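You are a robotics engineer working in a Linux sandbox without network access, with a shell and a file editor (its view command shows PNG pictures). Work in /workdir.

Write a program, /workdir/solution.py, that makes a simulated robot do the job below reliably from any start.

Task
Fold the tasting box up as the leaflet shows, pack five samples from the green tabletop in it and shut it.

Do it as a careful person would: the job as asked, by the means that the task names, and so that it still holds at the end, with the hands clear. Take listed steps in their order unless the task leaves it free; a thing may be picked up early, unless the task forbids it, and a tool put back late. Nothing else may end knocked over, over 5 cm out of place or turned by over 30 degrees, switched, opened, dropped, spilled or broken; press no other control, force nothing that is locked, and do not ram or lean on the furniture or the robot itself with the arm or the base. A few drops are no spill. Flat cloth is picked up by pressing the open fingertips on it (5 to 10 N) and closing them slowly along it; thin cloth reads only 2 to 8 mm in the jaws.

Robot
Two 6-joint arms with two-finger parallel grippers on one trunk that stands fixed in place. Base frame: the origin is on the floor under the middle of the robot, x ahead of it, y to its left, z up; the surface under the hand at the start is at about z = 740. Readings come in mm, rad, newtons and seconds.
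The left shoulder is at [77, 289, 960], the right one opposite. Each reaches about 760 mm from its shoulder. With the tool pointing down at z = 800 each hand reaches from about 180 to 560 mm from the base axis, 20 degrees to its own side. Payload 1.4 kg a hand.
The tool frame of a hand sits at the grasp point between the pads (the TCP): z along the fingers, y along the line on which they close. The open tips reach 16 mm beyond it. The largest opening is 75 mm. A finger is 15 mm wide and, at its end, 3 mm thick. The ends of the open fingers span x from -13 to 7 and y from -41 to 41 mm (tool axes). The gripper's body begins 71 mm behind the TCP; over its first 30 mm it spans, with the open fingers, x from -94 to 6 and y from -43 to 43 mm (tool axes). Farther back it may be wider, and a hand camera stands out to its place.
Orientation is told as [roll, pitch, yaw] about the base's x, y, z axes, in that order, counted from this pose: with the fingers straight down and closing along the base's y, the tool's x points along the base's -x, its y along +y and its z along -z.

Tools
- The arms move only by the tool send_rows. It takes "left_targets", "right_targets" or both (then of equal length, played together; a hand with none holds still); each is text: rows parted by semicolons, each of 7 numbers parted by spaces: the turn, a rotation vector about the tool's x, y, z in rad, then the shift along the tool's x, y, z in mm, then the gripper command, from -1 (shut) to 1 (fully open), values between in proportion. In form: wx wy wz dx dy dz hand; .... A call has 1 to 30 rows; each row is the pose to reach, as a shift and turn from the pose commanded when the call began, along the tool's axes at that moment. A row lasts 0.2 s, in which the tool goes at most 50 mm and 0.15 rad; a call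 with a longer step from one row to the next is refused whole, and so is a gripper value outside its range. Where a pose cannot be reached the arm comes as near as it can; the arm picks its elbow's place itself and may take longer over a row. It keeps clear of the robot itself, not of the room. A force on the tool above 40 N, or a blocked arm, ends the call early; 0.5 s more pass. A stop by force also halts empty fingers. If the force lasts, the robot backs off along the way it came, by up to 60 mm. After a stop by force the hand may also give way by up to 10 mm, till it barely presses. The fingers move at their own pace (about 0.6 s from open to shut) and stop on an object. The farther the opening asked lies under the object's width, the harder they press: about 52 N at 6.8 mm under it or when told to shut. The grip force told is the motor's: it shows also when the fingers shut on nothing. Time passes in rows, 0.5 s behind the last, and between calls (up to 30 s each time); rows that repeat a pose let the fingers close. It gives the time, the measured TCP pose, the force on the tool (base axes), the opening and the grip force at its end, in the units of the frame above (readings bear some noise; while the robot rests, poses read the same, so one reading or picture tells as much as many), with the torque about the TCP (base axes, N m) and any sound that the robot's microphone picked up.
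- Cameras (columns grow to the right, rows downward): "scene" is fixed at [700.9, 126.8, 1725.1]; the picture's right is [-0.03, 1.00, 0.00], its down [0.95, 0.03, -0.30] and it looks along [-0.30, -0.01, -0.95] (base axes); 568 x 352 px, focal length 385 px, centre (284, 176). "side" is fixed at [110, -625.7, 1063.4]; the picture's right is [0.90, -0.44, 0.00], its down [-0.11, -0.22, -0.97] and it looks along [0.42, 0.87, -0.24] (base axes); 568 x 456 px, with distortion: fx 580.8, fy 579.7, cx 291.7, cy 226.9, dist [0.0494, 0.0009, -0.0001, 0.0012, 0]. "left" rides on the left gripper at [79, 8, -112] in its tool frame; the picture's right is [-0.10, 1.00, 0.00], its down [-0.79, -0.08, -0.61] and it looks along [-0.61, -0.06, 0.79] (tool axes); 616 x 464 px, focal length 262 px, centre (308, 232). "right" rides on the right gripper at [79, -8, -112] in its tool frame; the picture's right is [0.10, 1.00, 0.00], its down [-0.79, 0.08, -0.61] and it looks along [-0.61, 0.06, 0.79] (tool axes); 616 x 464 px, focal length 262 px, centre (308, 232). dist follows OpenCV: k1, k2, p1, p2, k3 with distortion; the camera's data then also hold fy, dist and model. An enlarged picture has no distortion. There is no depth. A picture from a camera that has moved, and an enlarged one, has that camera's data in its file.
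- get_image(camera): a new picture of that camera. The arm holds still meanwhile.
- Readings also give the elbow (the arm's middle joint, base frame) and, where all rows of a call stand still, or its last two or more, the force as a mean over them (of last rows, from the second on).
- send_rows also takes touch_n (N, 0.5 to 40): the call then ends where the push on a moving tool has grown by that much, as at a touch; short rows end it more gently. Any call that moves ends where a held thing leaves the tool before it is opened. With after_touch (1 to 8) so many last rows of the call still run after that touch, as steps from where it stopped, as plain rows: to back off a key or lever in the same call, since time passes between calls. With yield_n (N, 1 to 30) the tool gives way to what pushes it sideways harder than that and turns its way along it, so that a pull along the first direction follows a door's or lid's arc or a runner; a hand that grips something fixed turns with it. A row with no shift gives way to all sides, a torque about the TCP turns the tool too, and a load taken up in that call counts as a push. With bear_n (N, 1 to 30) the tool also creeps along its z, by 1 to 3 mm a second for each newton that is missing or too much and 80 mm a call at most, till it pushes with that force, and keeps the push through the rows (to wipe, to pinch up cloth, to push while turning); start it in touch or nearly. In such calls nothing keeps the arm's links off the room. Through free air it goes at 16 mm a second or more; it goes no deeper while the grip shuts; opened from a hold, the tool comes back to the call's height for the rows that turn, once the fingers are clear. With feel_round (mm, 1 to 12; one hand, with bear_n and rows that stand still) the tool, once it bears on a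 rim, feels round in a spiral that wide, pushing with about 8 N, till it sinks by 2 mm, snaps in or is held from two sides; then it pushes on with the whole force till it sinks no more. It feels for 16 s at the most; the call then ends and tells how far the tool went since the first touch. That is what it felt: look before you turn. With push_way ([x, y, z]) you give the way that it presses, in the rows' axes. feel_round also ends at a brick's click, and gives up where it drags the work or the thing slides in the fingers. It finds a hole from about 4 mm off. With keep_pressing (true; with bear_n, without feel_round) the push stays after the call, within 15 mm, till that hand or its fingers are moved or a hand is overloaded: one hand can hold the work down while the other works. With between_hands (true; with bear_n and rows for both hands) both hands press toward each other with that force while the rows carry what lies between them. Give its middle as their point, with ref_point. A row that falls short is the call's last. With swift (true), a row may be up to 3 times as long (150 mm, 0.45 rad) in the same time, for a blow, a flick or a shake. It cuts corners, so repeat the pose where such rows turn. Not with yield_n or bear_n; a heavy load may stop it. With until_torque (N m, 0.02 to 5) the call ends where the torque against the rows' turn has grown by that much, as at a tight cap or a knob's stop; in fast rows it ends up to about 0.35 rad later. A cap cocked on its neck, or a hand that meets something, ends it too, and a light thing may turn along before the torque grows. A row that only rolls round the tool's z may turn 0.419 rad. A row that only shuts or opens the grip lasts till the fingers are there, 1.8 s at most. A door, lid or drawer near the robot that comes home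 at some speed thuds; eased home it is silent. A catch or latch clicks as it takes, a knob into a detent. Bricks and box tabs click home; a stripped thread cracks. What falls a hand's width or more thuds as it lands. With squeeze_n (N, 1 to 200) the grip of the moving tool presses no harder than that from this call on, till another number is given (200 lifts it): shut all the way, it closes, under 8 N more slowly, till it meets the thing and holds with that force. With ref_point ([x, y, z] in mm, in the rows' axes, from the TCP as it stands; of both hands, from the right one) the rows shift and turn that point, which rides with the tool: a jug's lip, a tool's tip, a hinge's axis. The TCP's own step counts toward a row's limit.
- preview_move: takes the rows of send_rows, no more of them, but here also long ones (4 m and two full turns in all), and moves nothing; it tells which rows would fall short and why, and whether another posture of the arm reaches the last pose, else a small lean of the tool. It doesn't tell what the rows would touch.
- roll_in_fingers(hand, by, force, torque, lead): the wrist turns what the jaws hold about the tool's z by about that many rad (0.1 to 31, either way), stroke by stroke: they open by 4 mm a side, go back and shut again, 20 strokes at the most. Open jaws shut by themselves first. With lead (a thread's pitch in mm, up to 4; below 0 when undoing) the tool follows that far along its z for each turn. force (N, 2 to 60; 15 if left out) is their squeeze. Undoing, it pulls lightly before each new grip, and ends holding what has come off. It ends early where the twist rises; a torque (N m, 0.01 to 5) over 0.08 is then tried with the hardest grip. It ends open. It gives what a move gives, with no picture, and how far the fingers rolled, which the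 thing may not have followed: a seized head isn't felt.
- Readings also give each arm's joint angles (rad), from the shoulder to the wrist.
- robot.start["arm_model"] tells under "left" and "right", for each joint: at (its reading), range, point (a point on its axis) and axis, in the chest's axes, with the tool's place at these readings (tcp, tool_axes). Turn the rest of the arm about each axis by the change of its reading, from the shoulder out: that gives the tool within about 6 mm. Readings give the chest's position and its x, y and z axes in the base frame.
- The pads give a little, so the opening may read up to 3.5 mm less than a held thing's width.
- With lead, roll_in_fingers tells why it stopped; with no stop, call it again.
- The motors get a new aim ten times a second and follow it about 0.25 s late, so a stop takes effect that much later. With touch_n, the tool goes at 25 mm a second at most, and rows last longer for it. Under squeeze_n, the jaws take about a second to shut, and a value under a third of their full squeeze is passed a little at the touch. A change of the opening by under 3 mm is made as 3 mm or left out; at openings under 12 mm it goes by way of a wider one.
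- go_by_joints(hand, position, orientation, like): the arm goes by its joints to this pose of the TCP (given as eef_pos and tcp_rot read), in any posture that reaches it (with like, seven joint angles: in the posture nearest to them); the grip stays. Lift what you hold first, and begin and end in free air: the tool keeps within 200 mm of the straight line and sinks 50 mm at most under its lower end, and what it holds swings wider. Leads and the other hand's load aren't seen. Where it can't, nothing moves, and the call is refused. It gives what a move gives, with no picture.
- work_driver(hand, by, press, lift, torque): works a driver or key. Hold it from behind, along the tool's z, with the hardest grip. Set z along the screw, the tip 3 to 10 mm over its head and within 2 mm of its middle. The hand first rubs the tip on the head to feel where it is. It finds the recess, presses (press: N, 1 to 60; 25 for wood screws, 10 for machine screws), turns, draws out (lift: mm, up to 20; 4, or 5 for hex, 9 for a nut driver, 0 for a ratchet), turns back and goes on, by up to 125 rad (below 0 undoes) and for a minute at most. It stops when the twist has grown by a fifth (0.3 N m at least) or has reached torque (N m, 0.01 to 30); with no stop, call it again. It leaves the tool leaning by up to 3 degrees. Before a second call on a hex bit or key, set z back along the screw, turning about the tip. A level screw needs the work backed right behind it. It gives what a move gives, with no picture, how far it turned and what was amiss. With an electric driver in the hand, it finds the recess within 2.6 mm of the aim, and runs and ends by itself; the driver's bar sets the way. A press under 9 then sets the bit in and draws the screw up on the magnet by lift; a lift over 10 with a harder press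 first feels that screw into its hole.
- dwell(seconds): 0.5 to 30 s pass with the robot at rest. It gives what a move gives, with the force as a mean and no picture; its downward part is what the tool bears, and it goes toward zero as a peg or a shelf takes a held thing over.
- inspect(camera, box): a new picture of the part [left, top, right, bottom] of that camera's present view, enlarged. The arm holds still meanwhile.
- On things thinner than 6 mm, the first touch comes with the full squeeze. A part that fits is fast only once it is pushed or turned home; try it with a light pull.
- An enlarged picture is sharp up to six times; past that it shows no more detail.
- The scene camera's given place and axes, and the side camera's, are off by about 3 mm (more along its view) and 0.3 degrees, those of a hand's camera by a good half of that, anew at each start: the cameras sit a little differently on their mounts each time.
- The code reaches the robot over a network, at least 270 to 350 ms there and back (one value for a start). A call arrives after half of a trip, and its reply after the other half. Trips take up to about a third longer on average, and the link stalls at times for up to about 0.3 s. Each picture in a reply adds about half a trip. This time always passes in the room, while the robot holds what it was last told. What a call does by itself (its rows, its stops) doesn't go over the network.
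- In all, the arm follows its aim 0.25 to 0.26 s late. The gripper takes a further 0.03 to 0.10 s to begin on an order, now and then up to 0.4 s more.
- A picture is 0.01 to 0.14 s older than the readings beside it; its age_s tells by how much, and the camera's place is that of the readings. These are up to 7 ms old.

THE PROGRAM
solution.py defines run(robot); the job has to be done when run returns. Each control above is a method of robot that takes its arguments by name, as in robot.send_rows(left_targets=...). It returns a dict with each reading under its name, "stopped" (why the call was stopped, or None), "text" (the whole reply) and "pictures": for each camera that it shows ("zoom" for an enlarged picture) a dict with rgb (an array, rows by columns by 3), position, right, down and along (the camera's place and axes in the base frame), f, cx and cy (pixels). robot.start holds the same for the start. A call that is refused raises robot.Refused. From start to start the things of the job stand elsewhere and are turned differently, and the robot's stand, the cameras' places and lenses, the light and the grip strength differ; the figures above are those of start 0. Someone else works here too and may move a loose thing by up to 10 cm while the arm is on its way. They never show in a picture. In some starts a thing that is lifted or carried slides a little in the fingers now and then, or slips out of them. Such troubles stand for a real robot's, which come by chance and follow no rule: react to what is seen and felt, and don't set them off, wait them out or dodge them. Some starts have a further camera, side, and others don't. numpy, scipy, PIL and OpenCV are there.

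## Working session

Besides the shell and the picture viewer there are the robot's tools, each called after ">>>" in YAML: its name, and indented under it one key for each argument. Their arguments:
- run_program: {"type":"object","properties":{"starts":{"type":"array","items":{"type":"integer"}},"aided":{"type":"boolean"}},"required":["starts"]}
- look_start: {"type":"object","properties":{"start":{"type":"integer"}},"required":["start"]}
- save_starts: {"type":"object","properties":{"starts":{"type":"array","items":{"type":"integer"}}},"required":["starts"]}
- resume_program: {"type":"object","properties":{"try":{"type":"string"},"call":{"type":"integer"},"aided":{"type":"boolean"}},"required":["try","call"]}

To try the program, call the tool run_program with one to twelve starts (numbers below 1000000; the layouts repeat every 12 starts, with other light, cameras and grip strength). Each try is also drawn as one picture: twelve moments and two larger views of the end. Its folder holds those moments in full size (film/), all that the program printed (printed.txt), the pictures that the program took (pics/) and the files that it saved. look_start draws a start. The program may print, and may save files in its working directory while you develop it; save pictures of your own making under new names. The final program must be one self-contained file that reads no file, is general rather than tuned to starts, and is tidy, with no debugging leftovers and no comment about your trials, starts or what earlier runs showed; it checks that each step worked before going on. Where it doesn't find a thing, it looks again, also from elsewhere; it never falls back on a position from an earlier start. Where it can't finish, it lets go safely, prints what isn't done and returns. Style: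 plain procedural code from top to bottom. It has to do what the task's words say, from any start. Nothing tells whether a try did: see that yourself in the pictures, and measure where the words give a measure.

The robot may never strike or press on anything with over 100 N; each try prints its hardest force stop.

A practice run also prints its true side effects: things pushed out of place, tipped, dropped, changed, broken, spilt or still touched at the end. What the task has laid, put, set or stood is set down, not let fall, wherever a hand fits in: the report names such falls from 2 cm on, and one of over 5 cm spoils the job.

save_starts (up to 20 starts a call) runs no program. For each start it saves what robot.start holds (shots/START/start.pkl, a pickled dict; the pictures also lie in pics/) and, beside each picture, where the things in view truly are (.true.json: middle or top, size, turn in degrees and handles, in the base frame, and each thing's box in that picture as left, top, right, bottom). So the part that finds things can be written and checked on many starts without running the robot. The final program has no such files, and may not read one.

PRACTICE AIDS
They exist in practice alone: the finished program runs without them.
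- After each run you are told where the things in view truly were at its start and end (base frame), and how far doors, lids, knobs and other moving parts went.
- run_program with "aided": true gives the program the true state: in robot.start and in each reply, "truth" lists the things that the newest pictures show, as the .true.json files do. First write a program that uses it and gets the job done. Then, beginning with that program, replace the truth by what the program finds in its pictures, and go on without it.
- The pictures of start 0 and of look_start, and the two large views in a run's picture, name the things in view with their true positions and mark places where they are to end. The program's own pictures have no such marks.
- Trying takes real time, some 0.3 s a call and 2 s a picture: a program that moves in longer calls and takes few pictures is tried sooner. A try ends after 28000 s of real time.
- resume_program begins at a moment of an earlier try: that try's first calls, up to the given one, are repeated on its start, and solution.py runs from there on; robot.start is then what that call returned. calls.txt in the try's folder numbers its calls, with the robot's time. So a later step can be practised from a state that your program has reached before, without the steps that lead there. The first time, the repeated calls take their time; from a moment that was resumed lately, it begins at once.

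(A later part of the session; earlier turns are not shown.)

```bash
cd /workdir; cat dev/final/f_fold.py
```

```text
# ---------------------------------------------------------------- steps 2 to 5: sides, ears, front wall

def let_go():
    """Drops what is queued, stops pushing, opens the jaws and draws the hands up, clear of the work."""
    for hand, arm in S.arm.items():
        if arm.rows:
            forget_rows(hand)
    for hand, arm in S.arm.items():
        for _ in range(3):
            try:
                if hand == R and S.grip is not None:
                    release_tray()
                    play(200)
                elif tip_height(here(hand)) < 170 or arm.width < 10:
                    glide(hand, rows=2)
                    wait(hand, 3, min(75, opening(hand) + 22))
                    if reachable(hand, arm.aim @ shift(0, 0, -45), 0):
                        glide(hand, arm.aim @ shift(0, 0, -45), 15)
                    rise(hand, 110)
                    play(200)
                break
            except Halted:
                forget_rows(hand)
                S.grip = None if hand == R else S.grip


def persist(what, is_done, action, tries=4):
    """Repeats an action till it has worked."""
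    for _ in range(tries):
        if is_done():
            return
        try:
            action()
        except Halted as why:
            print(f'{what}: {why}; looking again')
            let_go()
            look(unsure=S.doubt)
    if not is_done():
        raise Stuck(what)


def holds_card(hand):
    return 0.8 < opening(hand) < 12


def pinch(hand):
    wait(hand, 4, 0)
    play(200)
    if not holds_card(hand):
        raise Halted('the card was missed')


def side(s):
    return END[s] + ' side'


def astride(s, x, z, lean=0, width=75, box=None):
    """The left hand's jaws across side s: the inner fingertip x outside the crease, the tool leaning inward."""
    return tool((s * (SIDE_U + x), 10, z), -90, (-s * lean, 0), fingertip(-s, width), frame_of(box or S.box))


def side_spread(s):
    """How far out from its crease the side's edge stands."""
    angle = np.radians(S.box[side(s)])
    return SIDE_HEIGHT * np.cos(angle) + CARD / 2 * np.sin(angle)


def can_raise(s, box, spare=0):
    """Whether the side is in reach, with its crease on the table and its edge well on the table or well beyond it."""
    return (over_table(s * SIDE_U, 10, box) > spare - 4 and not -8 - spare < over_table(s * 147, 10, box) < 14 + spare
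            and all(reachable(L, astride(s, *stance, box), 0.02 + spare / 70)
                    for stance in ((-17, 0, -2, 75), (-17, 66, 0, 75), (-17, 0, 27, 50), (-48, 0, 25, 24))))


def ear_grip(s, e, angle, box=None):
    """The left hand's pinch, from above, on an ear that is turned in by this angle."""
    frame = frame_of(box or S.box)
    reach, z, yaw = (30, 22, 90 * e) if s == NEAR else (44, 27, -90 * e)
    return (turn_about(apply(frame, (s * SIDE_U, e * EAR_V, 0)), Z, s * e * angle)
            @ tool((s * SIDE_U, e * (EAR_V + reach), z), yaw, at=(0, 0, 16), frame=frame))


def rock_side(s):
    """Catches the side's edge on one pad while the other fingertip presses the floor, and rocks the hand inward."""
    depth = min(30, 68 - side_spread(s))
    width = depth + side_spread(s) + 7
    on_table = over_table(s * (SIDE_U + width - depth), 10) > -5
    lean = -2 if on_table or depth > 20 else -5

    def pressing(T, inner, outer):
        return sum(wrench(T, -force * Z, apply(T, fingertip(k, width))) for k, force in ((-s, inner), (s, outer * on_table)))

    glide(L, astride(s, -depth, 40, lean, width), 20, width=width)
    glide(L, astride(s, -depth, 12, lean, width), 10)
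    wait(L, 2)
    glide(L, astride(s, -depth, 3, lean, width), 3)
    glide(L, push=pressing(S.arm[L].aim, 4, 3))
    wait(L, 1)
    play()
    width -= 7
    T = astride(s, -depth, 0, lean, width)
    glide(L, T, 3, push=pressing(T, 18, 5), width=0)
    wait(L, 6)
    play(14)
    x = s * apply(inv(frame_of(S.box)) @ here(L), fingertip(-s, opening(L)))[0] - SIDE_U
    for lean in [lean for lean in (10, 19, 27, 35) if reachable(L, astride(s, x, 0, lean, 50), 0)]:
        width, slant, force = opening(L) - 2, np.radians(max(0, lean - 20) * 0.7), np.interp(lean, (20, 50), (19, 11))
        glide(L, astride(s, x, 0, lean, width), 10, 0.028, force * way(s * np.sin(slant), 0, -np.cos(slant)),
              at=fingertip(-s, width))
        play()
        if S.reply['left_grasp_force'] < 2 or opening(L) < 30:
            break
    glide(L, push=-6 * Z, at=fingertip(-s, width))
    width = min(75, opening(L) + 14)
    glide(L, astride(s, x, 3, lean, width), rows=3, width=width, at=fingertip(-s, width))
    glide(L, astride(s, x, 8), 8, width=75)


def crease_side(s):
    """Pulls the half-raised side over toward the fingertip that presses the floor, and holds it there to set."""
    depth, inner = min(SIDE_HEIGHT - 5, 75 - side_spread(s)), fingertip(-s, 75)
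    glide(L, astride(s, 9 - depth, 65), 20, width=75)
    wait(L, 1)
    glide(L, astride(s, 9 - depth, 14), 10)
    glide(L, astride(s, -2 - depth, 11), 4)
    wait(L, 1)
    glide(L, astride(s, -2 - depth, 3), 3)
    glide(L, push=-16 * Z, at=inner, rows=2)
    wait(L, 1)
    play()
    x = s * apply(inv(frame_of(S.box)) @ here(L), inner)[0] - SIDE_U
    widths = np.linspace(70, np.clip(-x / 1.33 - 6, 22, 30), 11)
    for lean, width in zip((2, 4, 7, 11, 15, 19, 22, 25, 25, 25, 25), widths):
        glide(L, astride(s, x, 1, lean, width), 10, 0.1, -16 * Z, width, 2, fingertip(-s, width))
    wait(L, 3)
    play(200)
    dwell(10)
    for lean, width in zip(np.linspace(20, 0, 5), np.linspace(widths[-1] + 9, 75, 5)):
        glide(L, astride(s, x, 1, lean, width), 15, push=-5 * Z, width=width, at=fingertip(-s, width))
    glide(L, astride(s, x, 8), rows=2)
    glide(L, astride(s, x + 6, 66), 20)


def raise_side(s):
    """Works on a side, with a look before each stroke, till it stands up by itself."""
    S.doubt = (side(s),)
    for _ in range(12):
        travel(L, astride(s, -20, 66), 66, 75)
        if look(L, unsure=S.doubt) > 25 or is_up(s) or not can_raise(s, S.box, -2):
            return
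        angle = S.box[side(s)]
        if angle < 42:
            rock_side(s)
            S.box[side(s)] += 12
        else:
            crease_side(s)
            S.set[side(s)], S.box[side(s)] = True, 80


def is_up(s):
    return S.box[side(s)] > 73 and S.set.get(side(s), False)


def side_grip(s, v=0, lean=0, box=None):
    return tool((s * SIDE_U, v, 15), -90, (0, lean), frame=frame_of(box or S.box))


def take_side(s, v=0, lean=0):
    """The left hand pinches a raised side from above."""
    travel(L, shift(way(s * 6, 0, 55)) @ side_grip(s, v, lean), 70, 50)
    if look(L) > 15:
        raise Halted('the box has moved')
    glide(L, shift(way(s * 6, 0, 55)) @ side_grip(s, v, lean))
    glide(L, shift(way(s * 6, 0, 0)) @ side_grip(s, v, lean), 15)
    glide(L, side_grip(s, v, lean), rows=3, width=0)
    pinch(L)


def best_place(suits, handiest):
    """The place nearest to the handiest one (x, y, yaw) at which the box has room and that suits with the most to spare."""
    x, y, yaw = handiest
    offsets = sorted(block(range(-30, 80, 5), range(-40, 100, 10), (0, 6, -6) if yaw > 30 else [0]).tolist(),
                     key=lambda by: np.linalg.norm(np.multiply(by, (1, 0.5, 3))))
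    places = [{**S.box, 'x': x + dx, 'y': y + dy, 'yaw': yaw + turn} for dx, dy, turn in offsets]
    rooms = [room_around(box) * (over_table(0, 70, box) > 0) for box in places]
    for least, spare in ((26, 7), (14, 4), (5, 2), (2, 0)):
        for box, room in zip(places, rooms):
            if room > least and suits(box, spare):
                return box
    raise Stuck('no room for the box on the table')


def route(goal):
    """A place on the way to the goal, by which the box keeps clearest of other things."""
    def between(a, b, part):
        return {**a, **{key: a[key] + (b[key] - a[key]) * part for key in PLACE}}

    def room(via):
        return min(room_around(between(a, b, part)) for a, b in ((S.box, via), (via, goal)) for part in (0.2, 0.4, 0.6, 0.8))

    return max([between(S.box, goal, 0.5), {**S.box, 'y': goal['y']}, {**goal, 'y': S.box['y']},
                {**S.box, 'y': goal['y'], 'yaw': goal['yaw']}], key=lambda via: min(room(via), 20))


def slide(goal):
    """Presses the box's floor with the shut fingers and slides it to the goal, without turning it."""
    def on_floor(box, z=3):
        return tool((-20, 35, z), -90, (-lean, lean / 2), frame=frame_of(box))

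    S.doubt, via = (), route(goal)
    lean = lean_to_reach(L, lambda lean: tool((-20, 35, 70), -90, (-lean, lean / 2)))
    travel(L, on_floor(S.box, 70), 70, 0)
    if look(L) > 15:
        return
    glide(L, on_floor(S.box, 14), 15)
    glide(L, on_floor(S.box), 4)
    glide(L, push=-8 * Z, rows=2)
    for box in (via, goal):
        ahead = on_floor(box)[:3, 3] - S.arm[L].aim[:3, 3]
        push = 5 * ahead / (np.linalg.norm(ahead) + 2) - 8 * Z
        glide(L, push=push, rows=2)
        glide(L, on_floor(box), 10, push=push)
    wait(L, 2)
    glide(L, rows=2)
    rise(L, 70)
    S.box.update({key: goal[key] for key in PLACE})
    look(L)


def carry(goal, s):
    """Moves the box to the goal by a raised side."""
    S.doubt, via = (), route(goal)
    take_side(s)
    for box in (S.box, via, goal):
        glide(L, shift(0, 0, 4) @ side_grip(s, box=box), 15, 0.06)
    glide(L, side_grip(s, box=goal), 4)
    wait(L, 2)
    wait(L, 3, 40)
    rise(L, 75)
    S.box.update({key: goal[key] for key in PLACE})
    look(L)


def move_box(goal):
    """Carries the box by the raised side that is best in reach, or else slides it."""
    def spare(s):
        return min(joints_for(L, shift(0, 0, up) @ side_grip(s, box=box))[1] for box in (S.box, goal) for up in (0, 55))

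    sides = [s for s in END if is_up(s) and spare(s) > 0.03]
    if sides:
        carry(goal, max(sides, key=spare))
    else:
        slide({**goal, 'yaw': S.box['yaw']})


def is_near(goal, mm, degrees):
    return distance(S.box, goal) < mm and abs(S.box['yaw'] - goal['yaw']) < degrees


def work_on_sides():
    down = [s for s in (FAR, NEAR) if not is_up(s)]
    ready = [s for s in down if can_raise(s, S.box)]
    if ready:
        raise_side(max(ready, key=lambda s: S.box[side(s)] > 8))
    elif len(down) == 1:
        move_box(best_place(lambda box, spare: can_raise(down[0], box, spare), (395, 160, 0)))
    else:
        slide(best_place(lambda box, spare: can_raise(FAR, box, spare), (395, 160, S.box['yaw'])))


def raise_sides():
    persist('raising the sides', lambda: is_up(NEAR) and is_up(FAR), work_on_sides, 14)


def is_handy(box, spare=0):
    """Whether the ears and the front wall can be folded with the box at this place."""
    return over_table(-75, -168, box) > 2 + spare / 2 and reachable(L, ear_grip(FAR, -1, 24, box), 0.03 + spare / 100)


def bring_to_work_place():
    goal = best_place(is_handy, (395, 160, 0))
    persist('moving the box', lambda: is_near(goal, 14, 5) and is_handy(S.box), lambda: move_box(goal))


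def ear(s, e):
    return f"{END[s]} {'front' if e < 0 else 'back'} ear"


def press_strip(s):
    """The right hand presses the inner wall's strip, at this end, to the table."""
    point, yaw, lean = ((78, -168), 20, (3, -32)) if s == FAR else ((-75, -168), 135, (-15, -38))
    lean = next(((lean[0] - more, lean[1]) for more in range(0, 40, 3)
                 if reachable(R, tool((*point, 40), yaw, (lean[0] - more, lean[1])))), lean)
    travel(R, tool((*point, 40), yaw, lean), 70, 0)
    glide(R, tool((*point, 12), yaw, lean), 15)
    glide(R, tool((*point, 3), yaw, lean), 5)
    glide(R, push=-12 * Z, rows=3)


def turn_ear(s, e):
    """The left hand pinches an ear from above and turns it in about its upright crease, far enough for it to stay."""
    def turned(angle):
        return ear_grip(s, e, angle)

    name, S.doubt, top = ear(s, e), (ear(s, e),), 148 if s == NEAR else 141
    first = next((a for a in range(int(np.clip(S.box[name], 0, 60)), 63, 3) if reachable(L, turned(a), 0.04)), 24)
    out = way(s * (7 + 0.4 * max(0, first - S.box[name])), 0, 0)
    travel(L, shift(out + 55 * Z) @ turned(first), 75, 56)
    if look(L) > 15:
        raise Halted('the box has moved')
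    glide(L, shift(out + 55 * Z) @ turned(first))
    glide(L, shift(out) @ turned(first), 15)
    glide(L, turned(first), rows=3, width=0)
    pinch(L)
    for angle in np.linspace(first, top, 11)[1:]:
        glide(L, turned(angle))
    wait(L, 3)
    dwell(8 if e > 0 else 1)
    held = holds_card(L)
    for angle in np.linspace(top, 85, 5)[1:]:
        glide(L, turned(angle))
    wait(L, 1)
    wait(L, 3, 30)
    rise(L, 78)
    S.box[name] = 80 if held else 35


def work_on_ears():
    bring_to_work_place()
    holder = None
    for s, e in ((NEAR, -1), (NEAR, 1), (FAR, 1), (FAR, -1)):
        if S.box[ear(s, e)] < 60:
            if holder != (NEAR if (s, e) == (FAR, -1) else FAR):
                holder = NEAR if (s, e) == (FAR, -1) else FAR
                glide(R, rows=2)
                play()
                press_strip(holder)
                play()
            turn_ear(s, e)
    glide(R, rows=2)
    play()
    travel(R, tool((0, -230, 110), 0, (-15, -25)), 70, 75)
    look(L, unsure=EARS)


EARS = [ear(s, e) for s in END for e in (-1, 1)]


def turn_ears_in():
    persist('turning the ears in', lambda: min(S.box[name] for name in EARS) > 60, work_on_ears)


def raise_front():
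    """The left hand tips the blank up so that a right finger gets under the front strip, which it then swings up."""
    def under(v, z, u=35):
        return tool((u, v, z), 0, (0, -45), fingertip(-1, 75))

    S.doubt = ('front',)
    take_side(NEAR, 42, 18)
    S.box['x'] += max(0, 8 - over_table(-SIDE_U, 42))
    grip = side_grip(NEAR, 42, 18)
    glide(L, shift(way(24, 0, 100)) @ grip, 15)
    travel(R, under(-255, 60, 5), 70, 75)
    together()
    glide(R, under(-215, 40, 5), 20)
    glide(R, under(-195, 32, 5), 12)
    glide(R, under(-165, 32, 5), 12)
    wait(R, 1)
    together()
    glide(L, grip, rows=12)
    glide(R, under(-150, 32), rows=12)
    glide(L, push=-15 * Z, rows=2)
    together()
    for angle in np.radians((45, 60, 75, 90)):
        normal = np.array([0, np.sin(angle), np.cos(angle)])
        _, v, z = (0, -WALL_V, 1.5) + 72 * np.array([0, -np.cos(angle), np.sin(angle)]) - 1.5 * normal
        glide(R, under(v, z), 8, push=way(*3 * normal), at=fingertip(-1, 75))
    wait(R, 2)
    for v, z in ((-120, 62), (-185, 55), (-225, 75)):
        glide(R, under(v, z), 14)
    wait(R, 2)
    S.box['front'] = 40
    look(R, unsure=S.doubt)


def roll_front():
    """A right finger rolls the strip over the ears and down inside, while the left hand holds the near side upright."""
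    def leading(v, z, lean, width):
        return tool((35, v, z), 0, (-back, lean), fingertip(1, width))

    S.doubt = ()
    if not (S.arm[L].width == 0 and holds_card(L)):
        take_side(NEAR, 42, 18)
    grip, start = inv(frame_of(S.box)) @ S.arm[L].aim, S.box['y']
    while S.box['y'] > 70 and room_around({**S.box, 'y': S.box['y'] - 5}, 32) > 18:
        S.box['y'] -= 5
    if S.box['y'] < start:
        glide(L, shift(0, 0, 3) @ S.arm[L].aim, rows=2)
        glide(L, shift(0, 0, 3) @ frame_of(S.box) @ grip, 12)
    glide(L, frame_of(S.box) @ grip, push=-15 * Z, rows=3)
    travel(R, tool((35, -190, 66), 0, (-13, -32), fingertip(1, 16)), 60, 16)
    together()
    look(R, unsure=('front',))
    back = lean_to_reach(R, lambda lean: tool((35, -42, 60), 0, (-lean, -5), fingertip(1, 56)), 13)
    glide(R, leading(-185, 58, -32, 16), 20)
    for v, z, lean, width, force in ((-158, 56, -32, 16, (0, 0)), (-135, 68, -30, 34, (1, 1)), (-108, 80, -28, 56, (1.5, 0.5)),
                                     (-82, 86, -25, 56, (3, 0)), (-62, 84, -22, 56, (3, -2)), (-47, 74, -16, 56, (2, -5)),
                                     (-42, 60, -8, 56, (0, -7)), (-42, 52, -5, 50, (-1, -9)), (-42, 45, -2, 44, (-1, -9)),
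                                     (-45, 30, 0, 35, (0, -9)), (-51, 20, 0, 28, (0, -7)), (-56, 14, 0, 24, (0, -5))):
        glide(R, leading(v, z, lean, width), 7, push=way(0, *force), width=width, at=fingertip(1, width))
        wait(R, int(v > -100))
    glide(R, tool((35, -73, 13), 0, (-back, 0)), 3, width=0)
    wait(R, 4)
    play(200)
    S.box.update(front=90, top=85, inner=95)


def lock_front(u):
    """The right hand slides down the doubled wall with a light pinch till the tabs click into their slots."""
    back = lean_to_reach(R, lambda lean: tool((u, -73, 60), 0, (-lean, 0)), 13)

    def at(z):
        return tool((u, -73, z), 0, (-back, 0))

    wait(R, 3, 28)
    glide(R, at(25), 8)
    wait(R, 2)
    play(200)
    wait(R, 7, 0)
    play(15)
    for z, force in ((20, 8), (16, 16), (12, 22), (8, 26)):
        glide(R, at(z), 2, push=-force * Z)
        wait(R, 2)
        play()
        if S.heard.count('click') >= 2:
            break
    glide(R, at(12), rows=2)


def work_on_front():
    if S.box['front'] < 22:
        return raise_front()
    S.heard = ''
    if S.box['front'] < 75:
        roll_front()
    for u in (10, 45, -25):
        if S.heard.count('click') < 2:
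            lock_front(u)
    S.set['front'] = 'click' in S.heard
    wait(R, 3, 30)
    rise(R, 80, 15)
    glide(L, rows=2)
    wait(L, 3, 30)
    rise(L, 80)
    look(L, R)


def fold_front():
    persist('folding the front wall', lambda: S.set.get('front'), work_on_front, 5)
```

```bash
cd /workdir; cat dev/final/g_lid.py dev/final/i_run.py dev/z_dev.py
```

```text
# ---------------------------------------------------------------- steps 6 and 7: back wall, wings, tuck flap
# The right hand holds the tray by its front wall and turns and tips it, so that the left hand gets at the lid.

def pointing(point, along, backs):
    """A tool at this point, its fingers pointing `along` and their broad backs turned toward `backs`."""
    z = np.array(along) / np.linalg.norm(along)
    y = np.cross(backs, z) / np.linalg.norm(np.cross(backs, z))
    return pose(np.c_[np.cross(y, z), y, z], point)


TRAY_GRIP = tool((-42, -73, 14), 0, (-33, 0), frame=np.eye(4))
PINCHES = {'far wing': pointing((120, 243, 0), (-0.2, -1, 0), X), 'near wing': pointing((-120, 243, 0), (0.2, -1, 0), -X),
           'flap': pointing((45, 297, 0), (0.3, -1, 0), X)}
STAND_OFF = shift(0, 0, -46)


def pinch_on(name, box, **angles):
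    return panel_frames({**box, **angles})[name] @ PINCHES[name]


def box_top():
    return placed(BOX, S.box, BOX.rim)[:, 2].max() - TABLE


def hold_tray():
    """The right hand pinches the doubled front wall from above."""
    travel(R, shift(0, 0, 60) @ frame_of(S.box) @ TRAY_GRIP, 75, 36)
    if look(R) > 15:
        raise Halted('the box has moved')
    glide(R, shift(0, 0, 60) @ frame_of(S.box) @ TRAY_GRIP)
    settle(R)
    glide(R, frame_of(S.box) @ TRAY_GRIP, 10)
    wait(R, 1)
    pinch(R)
    S.grip = TRAY_GRIP


def tip_tray(degrees):
    for S.box['tip'] in np.linspace(S.box['tip'], degrees, 2 + int(abs(degrees - S.box['tip']) / 8))[1:].tolist():
        glide(R, frame_of(S.box) @ S.grip, 10, 0.06)


def release_tray():
    tip_tray(0)
    S.grip = None
    wait(R, 2)
    wait(R, 3, 36)
    rise(R, 78, 20)


def look_at_tray(*hands, unsure=()):
    """Checks that the tray is still held, and notes how it lies in the fingers."""
    play()
    if not holds_card(R):
        S.grip, S.box['tip'] = None, 0
        raise Halted('the tray has slipped out of the fingers')
    look(*hands, unsure=unsure)
    if S.grip is None:
        raise Halted('the tray had to be put down')
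    S.grip = inv(frame_of(S.box)) @ S.arm[R].aim


def bring_tray(handiest, tip, left_poses):
    """Takes the tray to a place at which, tipped, it leaves the left hand free to take left_poses(box)."""
    def suits(box, spare):
        margin, tipped = 0.02 + spare / 100, {**box, 'tip': tip}
        return (all(reachable(R, frame_of(b) @ TRAY_GRIP, margin) for b in (box, tipped))
                and all(reachable(L, T, margin) for T in left_poses(tipped)))

    for _ in range(3):
        if S.grip is not None and suits(S.box, 2):
            return
        park(L, box_top() + 25)
        play()
        if S.grip is None:
            hold_tray()
        goal = best_place(suits, handiest)
        for box in (S.box, route(goal), goal):
            glide(R, shift(0, 0, 3) @ frame_of(box) @ S.grip, 10, 0.05)
        S.box = goal
        glide(R, frame_of(S.box) @ S.grip, rows=2)
        look_at_tray()
        if suits(S.box, -1):
            return
    raise Halted('the tray did not get to its place')


def take_panel(name, tip):
    """The left hand waits off the panel's free end while the tray is tipped, and then pinches the panel."""
    travel(L, pinch_on(name, S.box, tip=tip) @ STAND_OFF, box_top() + 25, 62)
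    together()
    tip_tray(tip)
    look_at_tray(L)
    glide(L, pinch_on(name, S.box) @ STAND_OFF, 15)
    settle(L)
    glide(L, pinch_on(name, S.box), 12)
    wait(L, 1)
    pinch(L)


def leave_panel(width):
    wait(L, 1)
    wait(L, 3, width)
    glide(L, S.arm[L].aim @ STAND_OFF, 15)
    look_at_tray(L, unsure=S.doubt)
    tip_tray(0)
    together()


def raise_back():
    """The left hand holds the lid up by a wing while the tray is let down, and then bends the back wall upright."""
    def poses(box):
        return [pinch_on('far wing', box) @ STAND_OFF] + [pinch_on('far wing', box, tip=t, back=b, lid=l)
                                                          for t, b, l in ((0, 54, 0), (0, 104, -10))]

    def bend(tip, back, lid, force):
        S.box.update(tip=tip, back=back, lid=lid)
        frame, left, right = panel_frames(S.box)['lid'], pinch_on('far wing', S.box), frame_of(S.box) @ S.grip
        hinge, push = apply(frame, LID_V * Y), force * frame[:3, 2]
        glide(L, left, 50, 0.15, wrench(left, push, hinge), rows=5)
        glide(R, right, 50, 0.15, wrench(right, -push, hinge) + np.r_[-6 * Z * (tip == 0 < force), 0, 0, 0], rows=5)
        together()

    S.doubt, bent = ('back', 'lid'), S.box['back'] + S.box['lid']
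    tip = max(0, 40 - bent)
    bring_tray((420, 120, 55), tip, poses)
    take_panel('far wing', tip)
    for stage in ((30, 12, 0, 1.3), (20, 26, 0, 2), (10, 40, 0, 2.6), (0, 54, 0, 3.2), (0, 70, 0, 5), (0, 82, 0, 6),
                  (0, 94, -4, 7), (0, 104, -10, 8)):
        if stage[1] > bent:
            bend(*stage)
    dwell(6)
    for stage in ((0, 75, 5, 0), (0, 55, 10, 0), (10, 43, 11, 0)):
        bend(*stage)
    leave_panel(62)


def raise_back_wall():
    park(R)
    find_samples(5)
    persist('raising the back wall', lambda: S.box['back'] > 30, raise_back)


def fold_panel(name, top, rest, seconds, tip, handiest):
    """Pinches a wing or the flap and turns it about its crease to `top`, from where it springs back to `rest`."""
    def poses(box):
        turned = [pinch_on(name, box, **{name: angle}) for angle in (S.box[name], rest, top / 2, top)]
        return turned + [T @ STAND_OFF for T in turned[:2]]

    S.doubt = (name,)
    bring_tray(handiest, tip, poses)
    take_panel(name, tip)
    for angle in np.linspace(S.box[name], top, 13)[1:]:
        glide(L, pinch_on(name, S.box, **{name: angle}), rad=0.12)
    wait(L, 3)
    dwell(seconds)
    S.set[name] = holds_card(L)
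    for S.box[name] in np.linspace(top, rest, 6)[1:].tolist():
        glide(L, pinch_on(name, S.box), rad=0.14)
    leave_panel(30)


def fold_wings_and_flap():
    for name, least, *how in (('far wing', 76, 155, 88, 8, 12, (445, 115, 70)), ('near wing', 76, 155, 88, 8, 15, (445, 115, 70)),
                              ('flap', 35, 102, 49, 0.5, 0, (420, 80, 0))):
        persist(f'folding the {name}', lambda: S.set.get(name) and S.box[name] > least, lambda: fold_panel(name, *how))
    park(L, box_top() + 25)
    release_tray()
# ---------------------------------------------------------------- the job

def get_ready():
    """Finds the blank, the table and the samples, and learns how each arm's readings are off."""
    S.box, S.set, S.doubt, S.packed = find_blank(), {}, (), []
    survey(S.overview)
    find_samples(5)
    for hand in SIGN:
        for _ in range(3):
            fits, before = calibrate(hand), S.box
            S.box = find_blank()
            if fits and is_near(before, 3, 1):
                break
        else:
            raise Stuck(f'the {hand} arm could not be calibrated')
    find_samples(5)


STEPS = [('finding the things', get_ready), ('raising the sides', raise_sides),
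         ('turning the ears in', turn_ears_in), ('folding the front wall', fold_front),
         ('raising the back wall', raise_back_wall), ('folding the wings and the flap', fold_wings_and_flap),
         ('packing the samples', pack_samples), ('shutting the lid', shut_lid)]


def run(robot):
    begin(robot)
    note_lenses(robot.start['pictures'])
    for done, (_, step) in enumerate(STEPS):
        try:
            step()
        except (Stuck, robot.Refused) as why:
            let_go()
            print(f'Stopped ({why}). Not done: ' + ', '.join(name for name, _ in STEPS[done:]))
            return
    print('The box is folded, packed and shut.')
# ================================================================ DEV ONLY
import pickle, copy, time, glob, os, traceback
np.set_printoptions(precision=1, suppress=True, linewidth=200)
LOG, SNAP, VERB = [], [], []
def say(*a):
    VERB.append('%4.0f ' % S.reply['t'] + ' '.join(map(str, a)))
def fmt(b):
    return ' '.join('%s=%.0f' % (''.join(w[0] for w in k.split()) if ' ' in k else k, v) for k, v in b.items() if abs(v) > 0.5 or k in PLACE)
def state():
    return copy.deepcopy({k: v for k, v in vars(S).items() if k not in ('robot', 'reply', 'overview')})
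class Spy:
    def __init__(s, robot): s.r, s.n, s.start, s.Refused = robot, 0, robot.start, robot.Refused
    def __getattr__(s, name):
        def call(**k):
            r = getattr(s.r, name)(**k); s.n += 1
            LOG.append(dict(n=s.n, call=name, r={a: b for a, b in r.items() if a not in ('pictures', 'text')},
                            arm={h: (a.command.copy(), a.aim.copy(), a.slip.copy(), a.push.copy()) for h, a in S.arm.items()}))
            if r.get('pictures'): S.__dict__['_pic'] = list(r['pictures'].values())[0]
            extra = {a: r[a] for a in r if a not in s.start and 'mean' not in a and 'allow' not in a and 'so far' not in a and a not in ('truth', 'taken') and 'times;' not in a}
            if extra or r.get('stopped'): say('#%d' % s.n, name, 'STOP %s' % r['stopped'] if r.get('stopped') else '', extra)
            return r
        return call
def wrap(name, after=None, before=None):
    if name not in globals(): return
    f = globals()[name]
    def g(*a, **k):
        if before: before(*a, **k)
        r = f(*a, **k)
        if after: after(r, *a, **k)
        return r
    globals()[name] = g
def _took(v, camera, *a, **k):
    p = S.__dict__.pop('_pic')
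    if not DRY: LOG[-1]['view'] = dict(cam=camera, png=cv2.imencode('.png', p['rgb'])[1], pic={a: b for a, b in p.items() if a != 'rgb'}, camera=v.camera, cast=S.lens[camera].cast,
                           clear=np.packbits(v.clear > 0), box=dict(getattr(S, 'box', {})))
    v.n = S.robot.n
wrap('take', _took)
def _fitted(r, hand, sightings):
    LOG[-1]['sightings'] = (hand, list(sightings), r)
wrap('fit_errors', _fitted)
def _calibrated(r, hand):
    e = [x for x in LOG if 'sightings' in x][-1]['sightings']
    say('cal', hand, r, len(e[1]), e[2][1]); say('   ', e[2][0])
wrap('calibrate', _calibrated)
def _looked(r, *hands, **k):
    LOG[-1]['box'] = dict(S.box)
    say('#%d' % S.robot.n, 'look', *[h[0] for h in hands], 'moved %.0f:' % r, fmt(S.box), truth())
wrap('look', _looked)
def truth():
    t = S.reply.get('truth') or []
    s = ' '.join('%s=%.0f' % (''.join(w[0] for w in x['name'][12:].replace('left', 'near').replace('right', 'far').split()), x['now']) for x in t if abs(x.get('now', 0)) > 1)
    if 'pack' in STEP: s = str([(*[int(c) for c in x['centre']], int(x['yaw'])) for x in t if x['name'] == 'sample'])
    return '| TRUE %s %s' % ([(x['centre'], x['yaw'], x.get('tilt')) for x in t if x['name'] == 'tasting box'], s) if t else ''
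def where(h):
    B = frame_of(S.box); a = apply(inv(B) @ here(h), TIP)
    return '%s%s e%s F%s w%.1f N%.0f' % (h[0], a.round().astype(int), (a - apply(inv(B) @ S.arm[h].aim, TIP)).round().astype(int), np.round(S.reply[h + '_wrist_force']).astype(int), opening(h), S.reply[h + '_grasp_force'])
def _play(*a, **k):
    global _hands
    _hands = [h for h in SIGN if S.arm[h].rows]
def _played(r, *a, **k):
    import sys
    f = sys._getframe(2)
    while f.f_code.co_name in ('g', 'dwell', 'take', 'look'): f = f.f_back
    if _hands and hasattr(S, 'set') and f.f_code.co_name not in ('calibrate', 'find_blank'): say('  #%d' % S.robot.n, f.f_code.co_name, *[where(h) for h in _hands], truth())
wrap('play', _played, _play)
wrap('look_at_sample', lambda r, a: say('#%d' % S.robot.n, 'sample', [round(a[k]) for k in PLACE], truth()))
wrap('find_samples', lambda r, *a: say('samples', [[round(a[k]) for k in PLACE] for a in S.samples]))
wrap('find_blank', lambda r: say('blank', fmt(r)))
wrap('best_place', lambda r, *a: say('place', fmt(r), 'room %.0f' % room_around(r)))
wrap('survey', lambda r, v: say('table edge', S.table[:, 0, 0].min(), 'left', S.table[:, 0, 1].max()))
_glide = glide
def glide(hand, T=None, *a, **k):
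    try: return _glide(hand, T, *a, **k)
    except Halted:
        import sys
        f = sys._getframe(1); A = S.arm[hand].aim if T is None else T
        say('UNREACHABLE', hand, f.f_code.co_name, f.f_lineno, f.f_back.f_code.co_name, f.f_back.f_lineno, apply(A, TIP).round(), joints_for(hand, A)); raise
def dump():
    pickle.dump(dict(log=LOG, snap=SNAP), open('log.pkl', 'wb')); open('verb.txt', 'w').write('\n'.join(VERB) + '\n')
DRY = False
def checkpoint(tag):
    play(); SNAP.append(dict(tag=tag, n=S.robot.n, t=S.reply['t'], state=state())); say('==== #%d' % S.robot.n, tag)
def restore(robot):
    """in a resumed try: the state saved by an earlier try at this very moment"""
    key = (round(robot.start['t'], 1), robot.start['left_eef_pos'], robot.start['right_eef_pos'])
    for f in sorted(glob.glob('/workdir/runs/*/snaps.pkl'), reverse=True):
        for c in pickle.load(open(f, 'rb')):
            if abs(c['t'] - key[0]) < 0.35 and np.abs(np.subtract(c['at'], key[1:])).max() < 0.5:
                vars(S).update(c['state']); S.robot, S.reply = Spy(robot), robot.start; S.robot.n = c['n']
                print('restored', f.split('/')[-2], c['tag']); return c['tag']
    raise Exception('no checkpoint at %s' % (key,))
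FIRST, LAST = None, None
def run(robot):
    global STEP
    t0 = time.time(); steps_ = [f.__name__ for _, f in STEPS]; times = []
    try:
        if robot.start['t'] > 1: k = steps_.index(restore(robot))
        else: begin(Spy(robot)); note_lenses(robot.start['pictures']); k = 0
        for STEP in steps_[k:]:
            if STEP != steps_[0]: checkpoint(STEP); SNAP[-1]['at'] = (S.reply['left_eef_pos'], S.reply['right_eef_pos']); times.append('%s#%d' % (''.join(w[0] for w in STEP.split('_')), S.robot.n))
            if STEP == LAST: break
            (globals().get('dry_' + STEP) if DRY and 'dry_' + STEP in globals() else globals()[STEP])()
        else: STEP = 'END'
        play(); print('reached', STEP, *times, 'wall %.0f' % (time.time() - t0))
    except Stuck as why:
        print('STUCK in', STEP, why, *times); say('STUCK', why); let_go()
    except Exception:
        print('CRASH in', STEP, *times, traceback.format_exc()[-700:])
    finally:
        if not DRY: dump(); pickle.dump([c for c in SNAP if 'at' in c], open('snaps.pkl', 'wb'))
def dry_get_ready():
    S.box, S.set, S.doubt, S.packed = find_blank(), {}, (), []; survey(S.overview); find_samples(5)
```

```bash
cd /workdir; cat dev/final/h_pack.py
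```

```text
# ---------------------------------------------------------------- packing

SLOTS = (62, 33, 4, -25, -54)


def points_around(sample):
    """The outlines of everything else on the table."""
    box = placed(BOX, S.box, BOX.rim)
    return np.vstack([S.fixtures, box[box[:, 2] < TABLE + 60, :2]]
                     + [placed(SAMPLE, other, SAMPLE.rim)[:, :2] for other in S.samples if other is not sample])


def across(frame, u, v, z, lean):
    """The right hand's jaws across a sample that lies along the frame's v."""
    return tool((u, v, z), 90, (-lean, -22), frame=frame)


def plan_grasp(sample, others, spare=0):
    """The hand's pose, its opening and the fingertips' height for picking this sample up, or None if it can't be."""
    frame = frame_of({**sample, 'yaw': (sample['yaw'] + 135) % 180 - 135})
    u, v, _ = apply(inv(frame), np.c_[others, 0 * others[:, 0]]).T
    gaps = np.array([(s * u)[(np.abs(v) < 24) & (s * u > 0)].min(initial=99) - 12.5 for s in (NEAR, FAR)])
    near, far = np.clip((gaps - 7) / 2, 4, 15)
    for lean in sorted(range(spare - 14, 15 - spare, 2), key=abs) if gaps.min() > 11 + spare else ():
        z = max(8, 5.5 + (25 + near + far) / 2 * np.sin(np.radians(abs(lean))))
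        if all(reachable(R, across(frame, (far - near) / 2, 0, z + up, lean), 0.07) for up in (0, 60)):
            return across(frame, (far - near) / 2, 0, z, lean), 25 + near + far, z
    return None


def look_at_sample(sample):
    """Sets the sample's place right by the right hand's camera."""
    view = take(R)
    near = search([view], SAMPLE, sample, 16, 12)
    found = refine([view], SAMPLE, near, dict(x=8, y=8, yaw=8), (10, 6, 4, 3))[0]
    if not borne_out([view], SAMPLE, found, 12):
        S.samples = []
        raise Halted('the sample is not where it was')
    sample.update(found)


def drag(sample):
    """Presses the shut fingers on a sample that is too far off or too crowded, and draws it to a free place."""
    def on_top(place, z, lean):
        return tool((place['x'], place['y'], z), np.degrees(bearing) - 90, -lean * np.array([np.cos(bearing), np.sin(bearing)]),
                    frame=shift(0, 0, TABLE))

    def moved(mm, turn):
        return {**sample, 'x': sample['x'] - mm * np.cos(bearing + turn), 'y': sample['y'] - mm * np.sin(bearing + turn)}

    def room(place):
        return tree.query(placed(SAMPLE, place, SAMPLE.rim[::2])[:, :2])[0].min()

    others = points_around(sample)
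    tree, bearing = cKDTree(others), np.arctan2(sample['y'] - arm_base(R)[1], sample['x'] - arm_base(R)[0])
    least = min(8, room(sample) - 1)
    goal = next((moved(mm, turn) for mm in range(30, 260, 15) for turn in np.radians((0, 20, -20, 45, -45, 90, -90, 135, -135, 180))
                 if within_table([moved(mm, turn)[key] for key in 'xy']) > 50 and plan_grasp(moved(mm, turn), others, 6)
                 and all(room(moved(part, turn)) > least for part in range(10, mm + 15, 10))), None)
    if goal is None:
        raise Halted('there is no free way for a sample')
    lean = next((lean for lean in sorted(range(-30, 60, 2), key=abs)
                 if all(reachable(R, on_top(place, z, lean), 0.05) for place in (sample, goal) for z in (22, 60))), 60)
    travel(R, on_top(sample, 50, lean), 70, 0)
    look_at_sample(sample)
    glide(R, on_top(sample, 36, lean), 10)
    settle(R)
    glide(R, on_top(sample, 24, lean), 3)
    glide(R, push=-7 * Z, rows=3)
    ahead = on_top(goal, 24, lean)[:3, 3] - S.arm[R].aim[:3, 3]
    glide(R, on_top(goal, 24, lean), 7, push=4 * ahead / np.linalg.norm(ahead) - 7 * Z)
    wait(R, 2)
    glide(R, rows=2)
    rise(R, 70, 15)
    S.samples = []


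def holds_sample():
    play()
    return 17 < opening(R) < 31


def put_in(z):
    """Lowers the sample into the freest of the five places in the tray, and lets go. Tells whether it was held till then."""
    slot = max(SLOTS, key=lambda u: min([28] + [abs(u - taken) for taken in S.packed]))
    lean = lean_to_reach(R, lambda lean: across(frame_of(S.box), slot, 2, 80, lean), slot // 12)
    travel(R, across(frame_of(S.box), slot - 8, 2, 78, lean), 78)
    if not holds_sample():
        return False
    look(R)
    lean = lean_to_reach(R, lambda lean: across(frame_of(S.box), slot, 2, 80, lean), slot // 12)
    travel(R, across(frame_of(S.box), slot - 8, 2, 72, lean), 72)
    settle(R)
    glide(R, across(frame_of(S.box), slot - 8, 2, 32, lean), 14)
    if not holds_sample():
        return False
    glide(R, across(frame_of(S.box), slot - 8, 2, z + 4, lean), 5)
    glide(R, across(frame_of(S.box), slot, 2, z + 4, lean), 4)
    wait(R, 1)
    wait(R, 3, 31)
    S.packed.append(slot)
    return True


def pack_one():
    if not S.samples:
        park(R, 80)
        find_samples(5 - len(S.packed))
    S.doubt = ()
    sample = min(S.samples, key=lambda s: (plan_grasp(s, points_around(s)) is None, s['x']))
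    plan = plan_grasp(sample, points_around(sample))
    if plan:
        travel(R, shift(0, 0, 45) @ plan[0], 78, plan[1])
        look_at_sample(sample)
        plan = plan_grasp(sample, points_around(sample), -4)
    if not plan:
        return drag(sample)
    T, width, z = plan
    glide(R, shift(0, 0, 28) @ T, 12, width=width)
    settle(R)
    glide(R, T, 7)
    wait(R, 1)
    wait(R, 6, 0)
    play(25)
    S.samples.remove(sample)
    if not (holds_sample() and put_in(z)):
        print('A sample was missed or has slipped; looking again')
        wait(R, 3, width)
        S.samples = []
    rise(R, 78, 20)
    play(200)


def pack_samples():
    S.samples = []
    persist('packing the samples', lambda: len(S.packed) == 5, pack_one, 16)


# ---------------------------------------------------------------- step 8: shutting the lid

def outside(name, r, **angles):
    """The point on the outer face of the lid or flap, r from its crease, and the way into it, in the box's frame."""
    frame = inv(frame_of(S.box)) @ panel_frames({**S.box, **angles})[name]
    return apply(frame, PANELS[name][1] + (0, r, -CARD / 2)), frame[:3, 2]


def behind_lid(back, lid, off=0, farther=0):
    """The left hand with its upper fingertip on the lid, or that far off it, and the way in which it pushes."""
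    r, lean = (np.interp(back + lid, (55, 100, 125, 145, 165), table) for table in ((60, 54, 52, 50, 47), (57, 53, 52, 49, 43)))
    point, inward = outside('lid', r + farther, back=back, lid=lid)
    return tool(point - off * inward, 0, (-12, lean), fingertip(-1, 64)), way(*inward)


def push_lid(back, lid, force, rows=4):
    T, inward = behind_lid(back, lid)
    glide(L, T, push=force * inward, rows=rows, at=fingertip(-1, 64))


def poke(point, force=(0, 0, 0), mm=20, rows=1):
    """The right hand's shut fingers go to this point from the front."""
    glide(R, tool(point, 0, (-10, -45)), mm, push=way(*force), rows=rows)


def swing_lid():
    """The left hand pushes the lid over, against the right one at the front wall, which then curls the flap under."""
    back, lid, flap = (S.box[name] for name in ('back', 'lid', 'flap'))
    travel(R, tool((0, -105, 60), 0, (-10, -45)), 78, 0)
    travel(L, behind_lid(back, lid, 50, 60)[0], 130, 64)
    if look(L, R) > 15:
        raise Halted('the box has moved')
    glide(L, behind_lid(back, lid, 18, 50)[0])
    glide(L, behind_lid(back, lid, 12)[0], 15)
    poke((0, -92, 25))
    settle(L)
    settle(R)
    poke((0, -80, 25), mm=4)
    together()
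    for b, l, force in ((58, 15, 1.5), (72, 18, 2), (90, 20, 3), (91, 35, 4), (91, 45, 4), (91, 55, 4)):
        if b + l > back + lid:
            push_lid(max(b, back), max(l, lid), force)
    together()
    if lid < 66:
        point, inward = outside('flap', 28, back=90, lid=55)
        for stop in ((0, -105, 45), (0, -125, 120), point - 22 * inward):
            poke(stop)
        for angle in np.linspace(flap, 100, 5):
            point, inward = outside('flap', 28, back=90, lid=55, flap=angle)
            poke(point, inward * (angle - flap) / 10, rows=2)
        together()
        for angle in (61, 67, 73):
            point, inward = outside('flap', 28, back=90, lid=angle, flap=106)
            poke(point, 6 * inward, rows=3)
            push_lid(91, angle, 4, 3)
            together()
    S.box.update(back=88, lid=77, flap=90)


def tuck_flap():
    """While the left hand bears on the lid, the right one pushes the flap's edge off the front wall and inside it."""
    push_lid(91, 80, 4)
    together()
    poke((0, -85, 64))
    settle(R)
    poke((0, -70, 61), mm=4)
    for v, force in ((-65, 5), (-61, 7)):
        poke((0, v, 61), (0, force, 0), rows=2)
        wait(R, 2)
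    together()
    push_lid(91, 83, 4)
    together()
    poke((0, -85, 66), rows=3)
    poke((0, -105, 105))
    together()
    glide(L, rows=2)
    glide(L, S.arm[L].aim @ shift(0, 0, -60), 15)


def press_seam():
    """Presses the lid down till the fingertips rest on the front wall as well. Tells whether it went down."""
    def at(z):
        return tool((0, -65, z), 90, (-lean, 0))

    lean = lean_to_reach(R, lambda lean: tool((0, -65, 105), 90, (-lean, 0)))
    travel(R, at(100), 100, 0)
    settle(R)
    for z, force in ((72, 0), (54, 5)):
        glide(R, at(z), 4, push=-force * Z)
        wait(R, 3)
        play()
        down = tip_height(here(R)) < z + 7
        if not down:
            break
    glide(R, rows=2)
    rise(R, 110, 15)
    return down


def work_on_lid():
    S.doubt, S.set['lid'] = ('back', 'lid', 'flap'), False
    swing_lid()
    tuck_flap()
    park(L, 130)
    if press_seam():
        S.set['lid'] = True
        S.box.update(lid=90, flap=88)
    park(R, 110)
    look(unsure=('lid',))


def shut_lid():
    persist('shutting the lid', lambda: S.set.get('lid') and S.box['lid'] > 78, work_on_lid)
```

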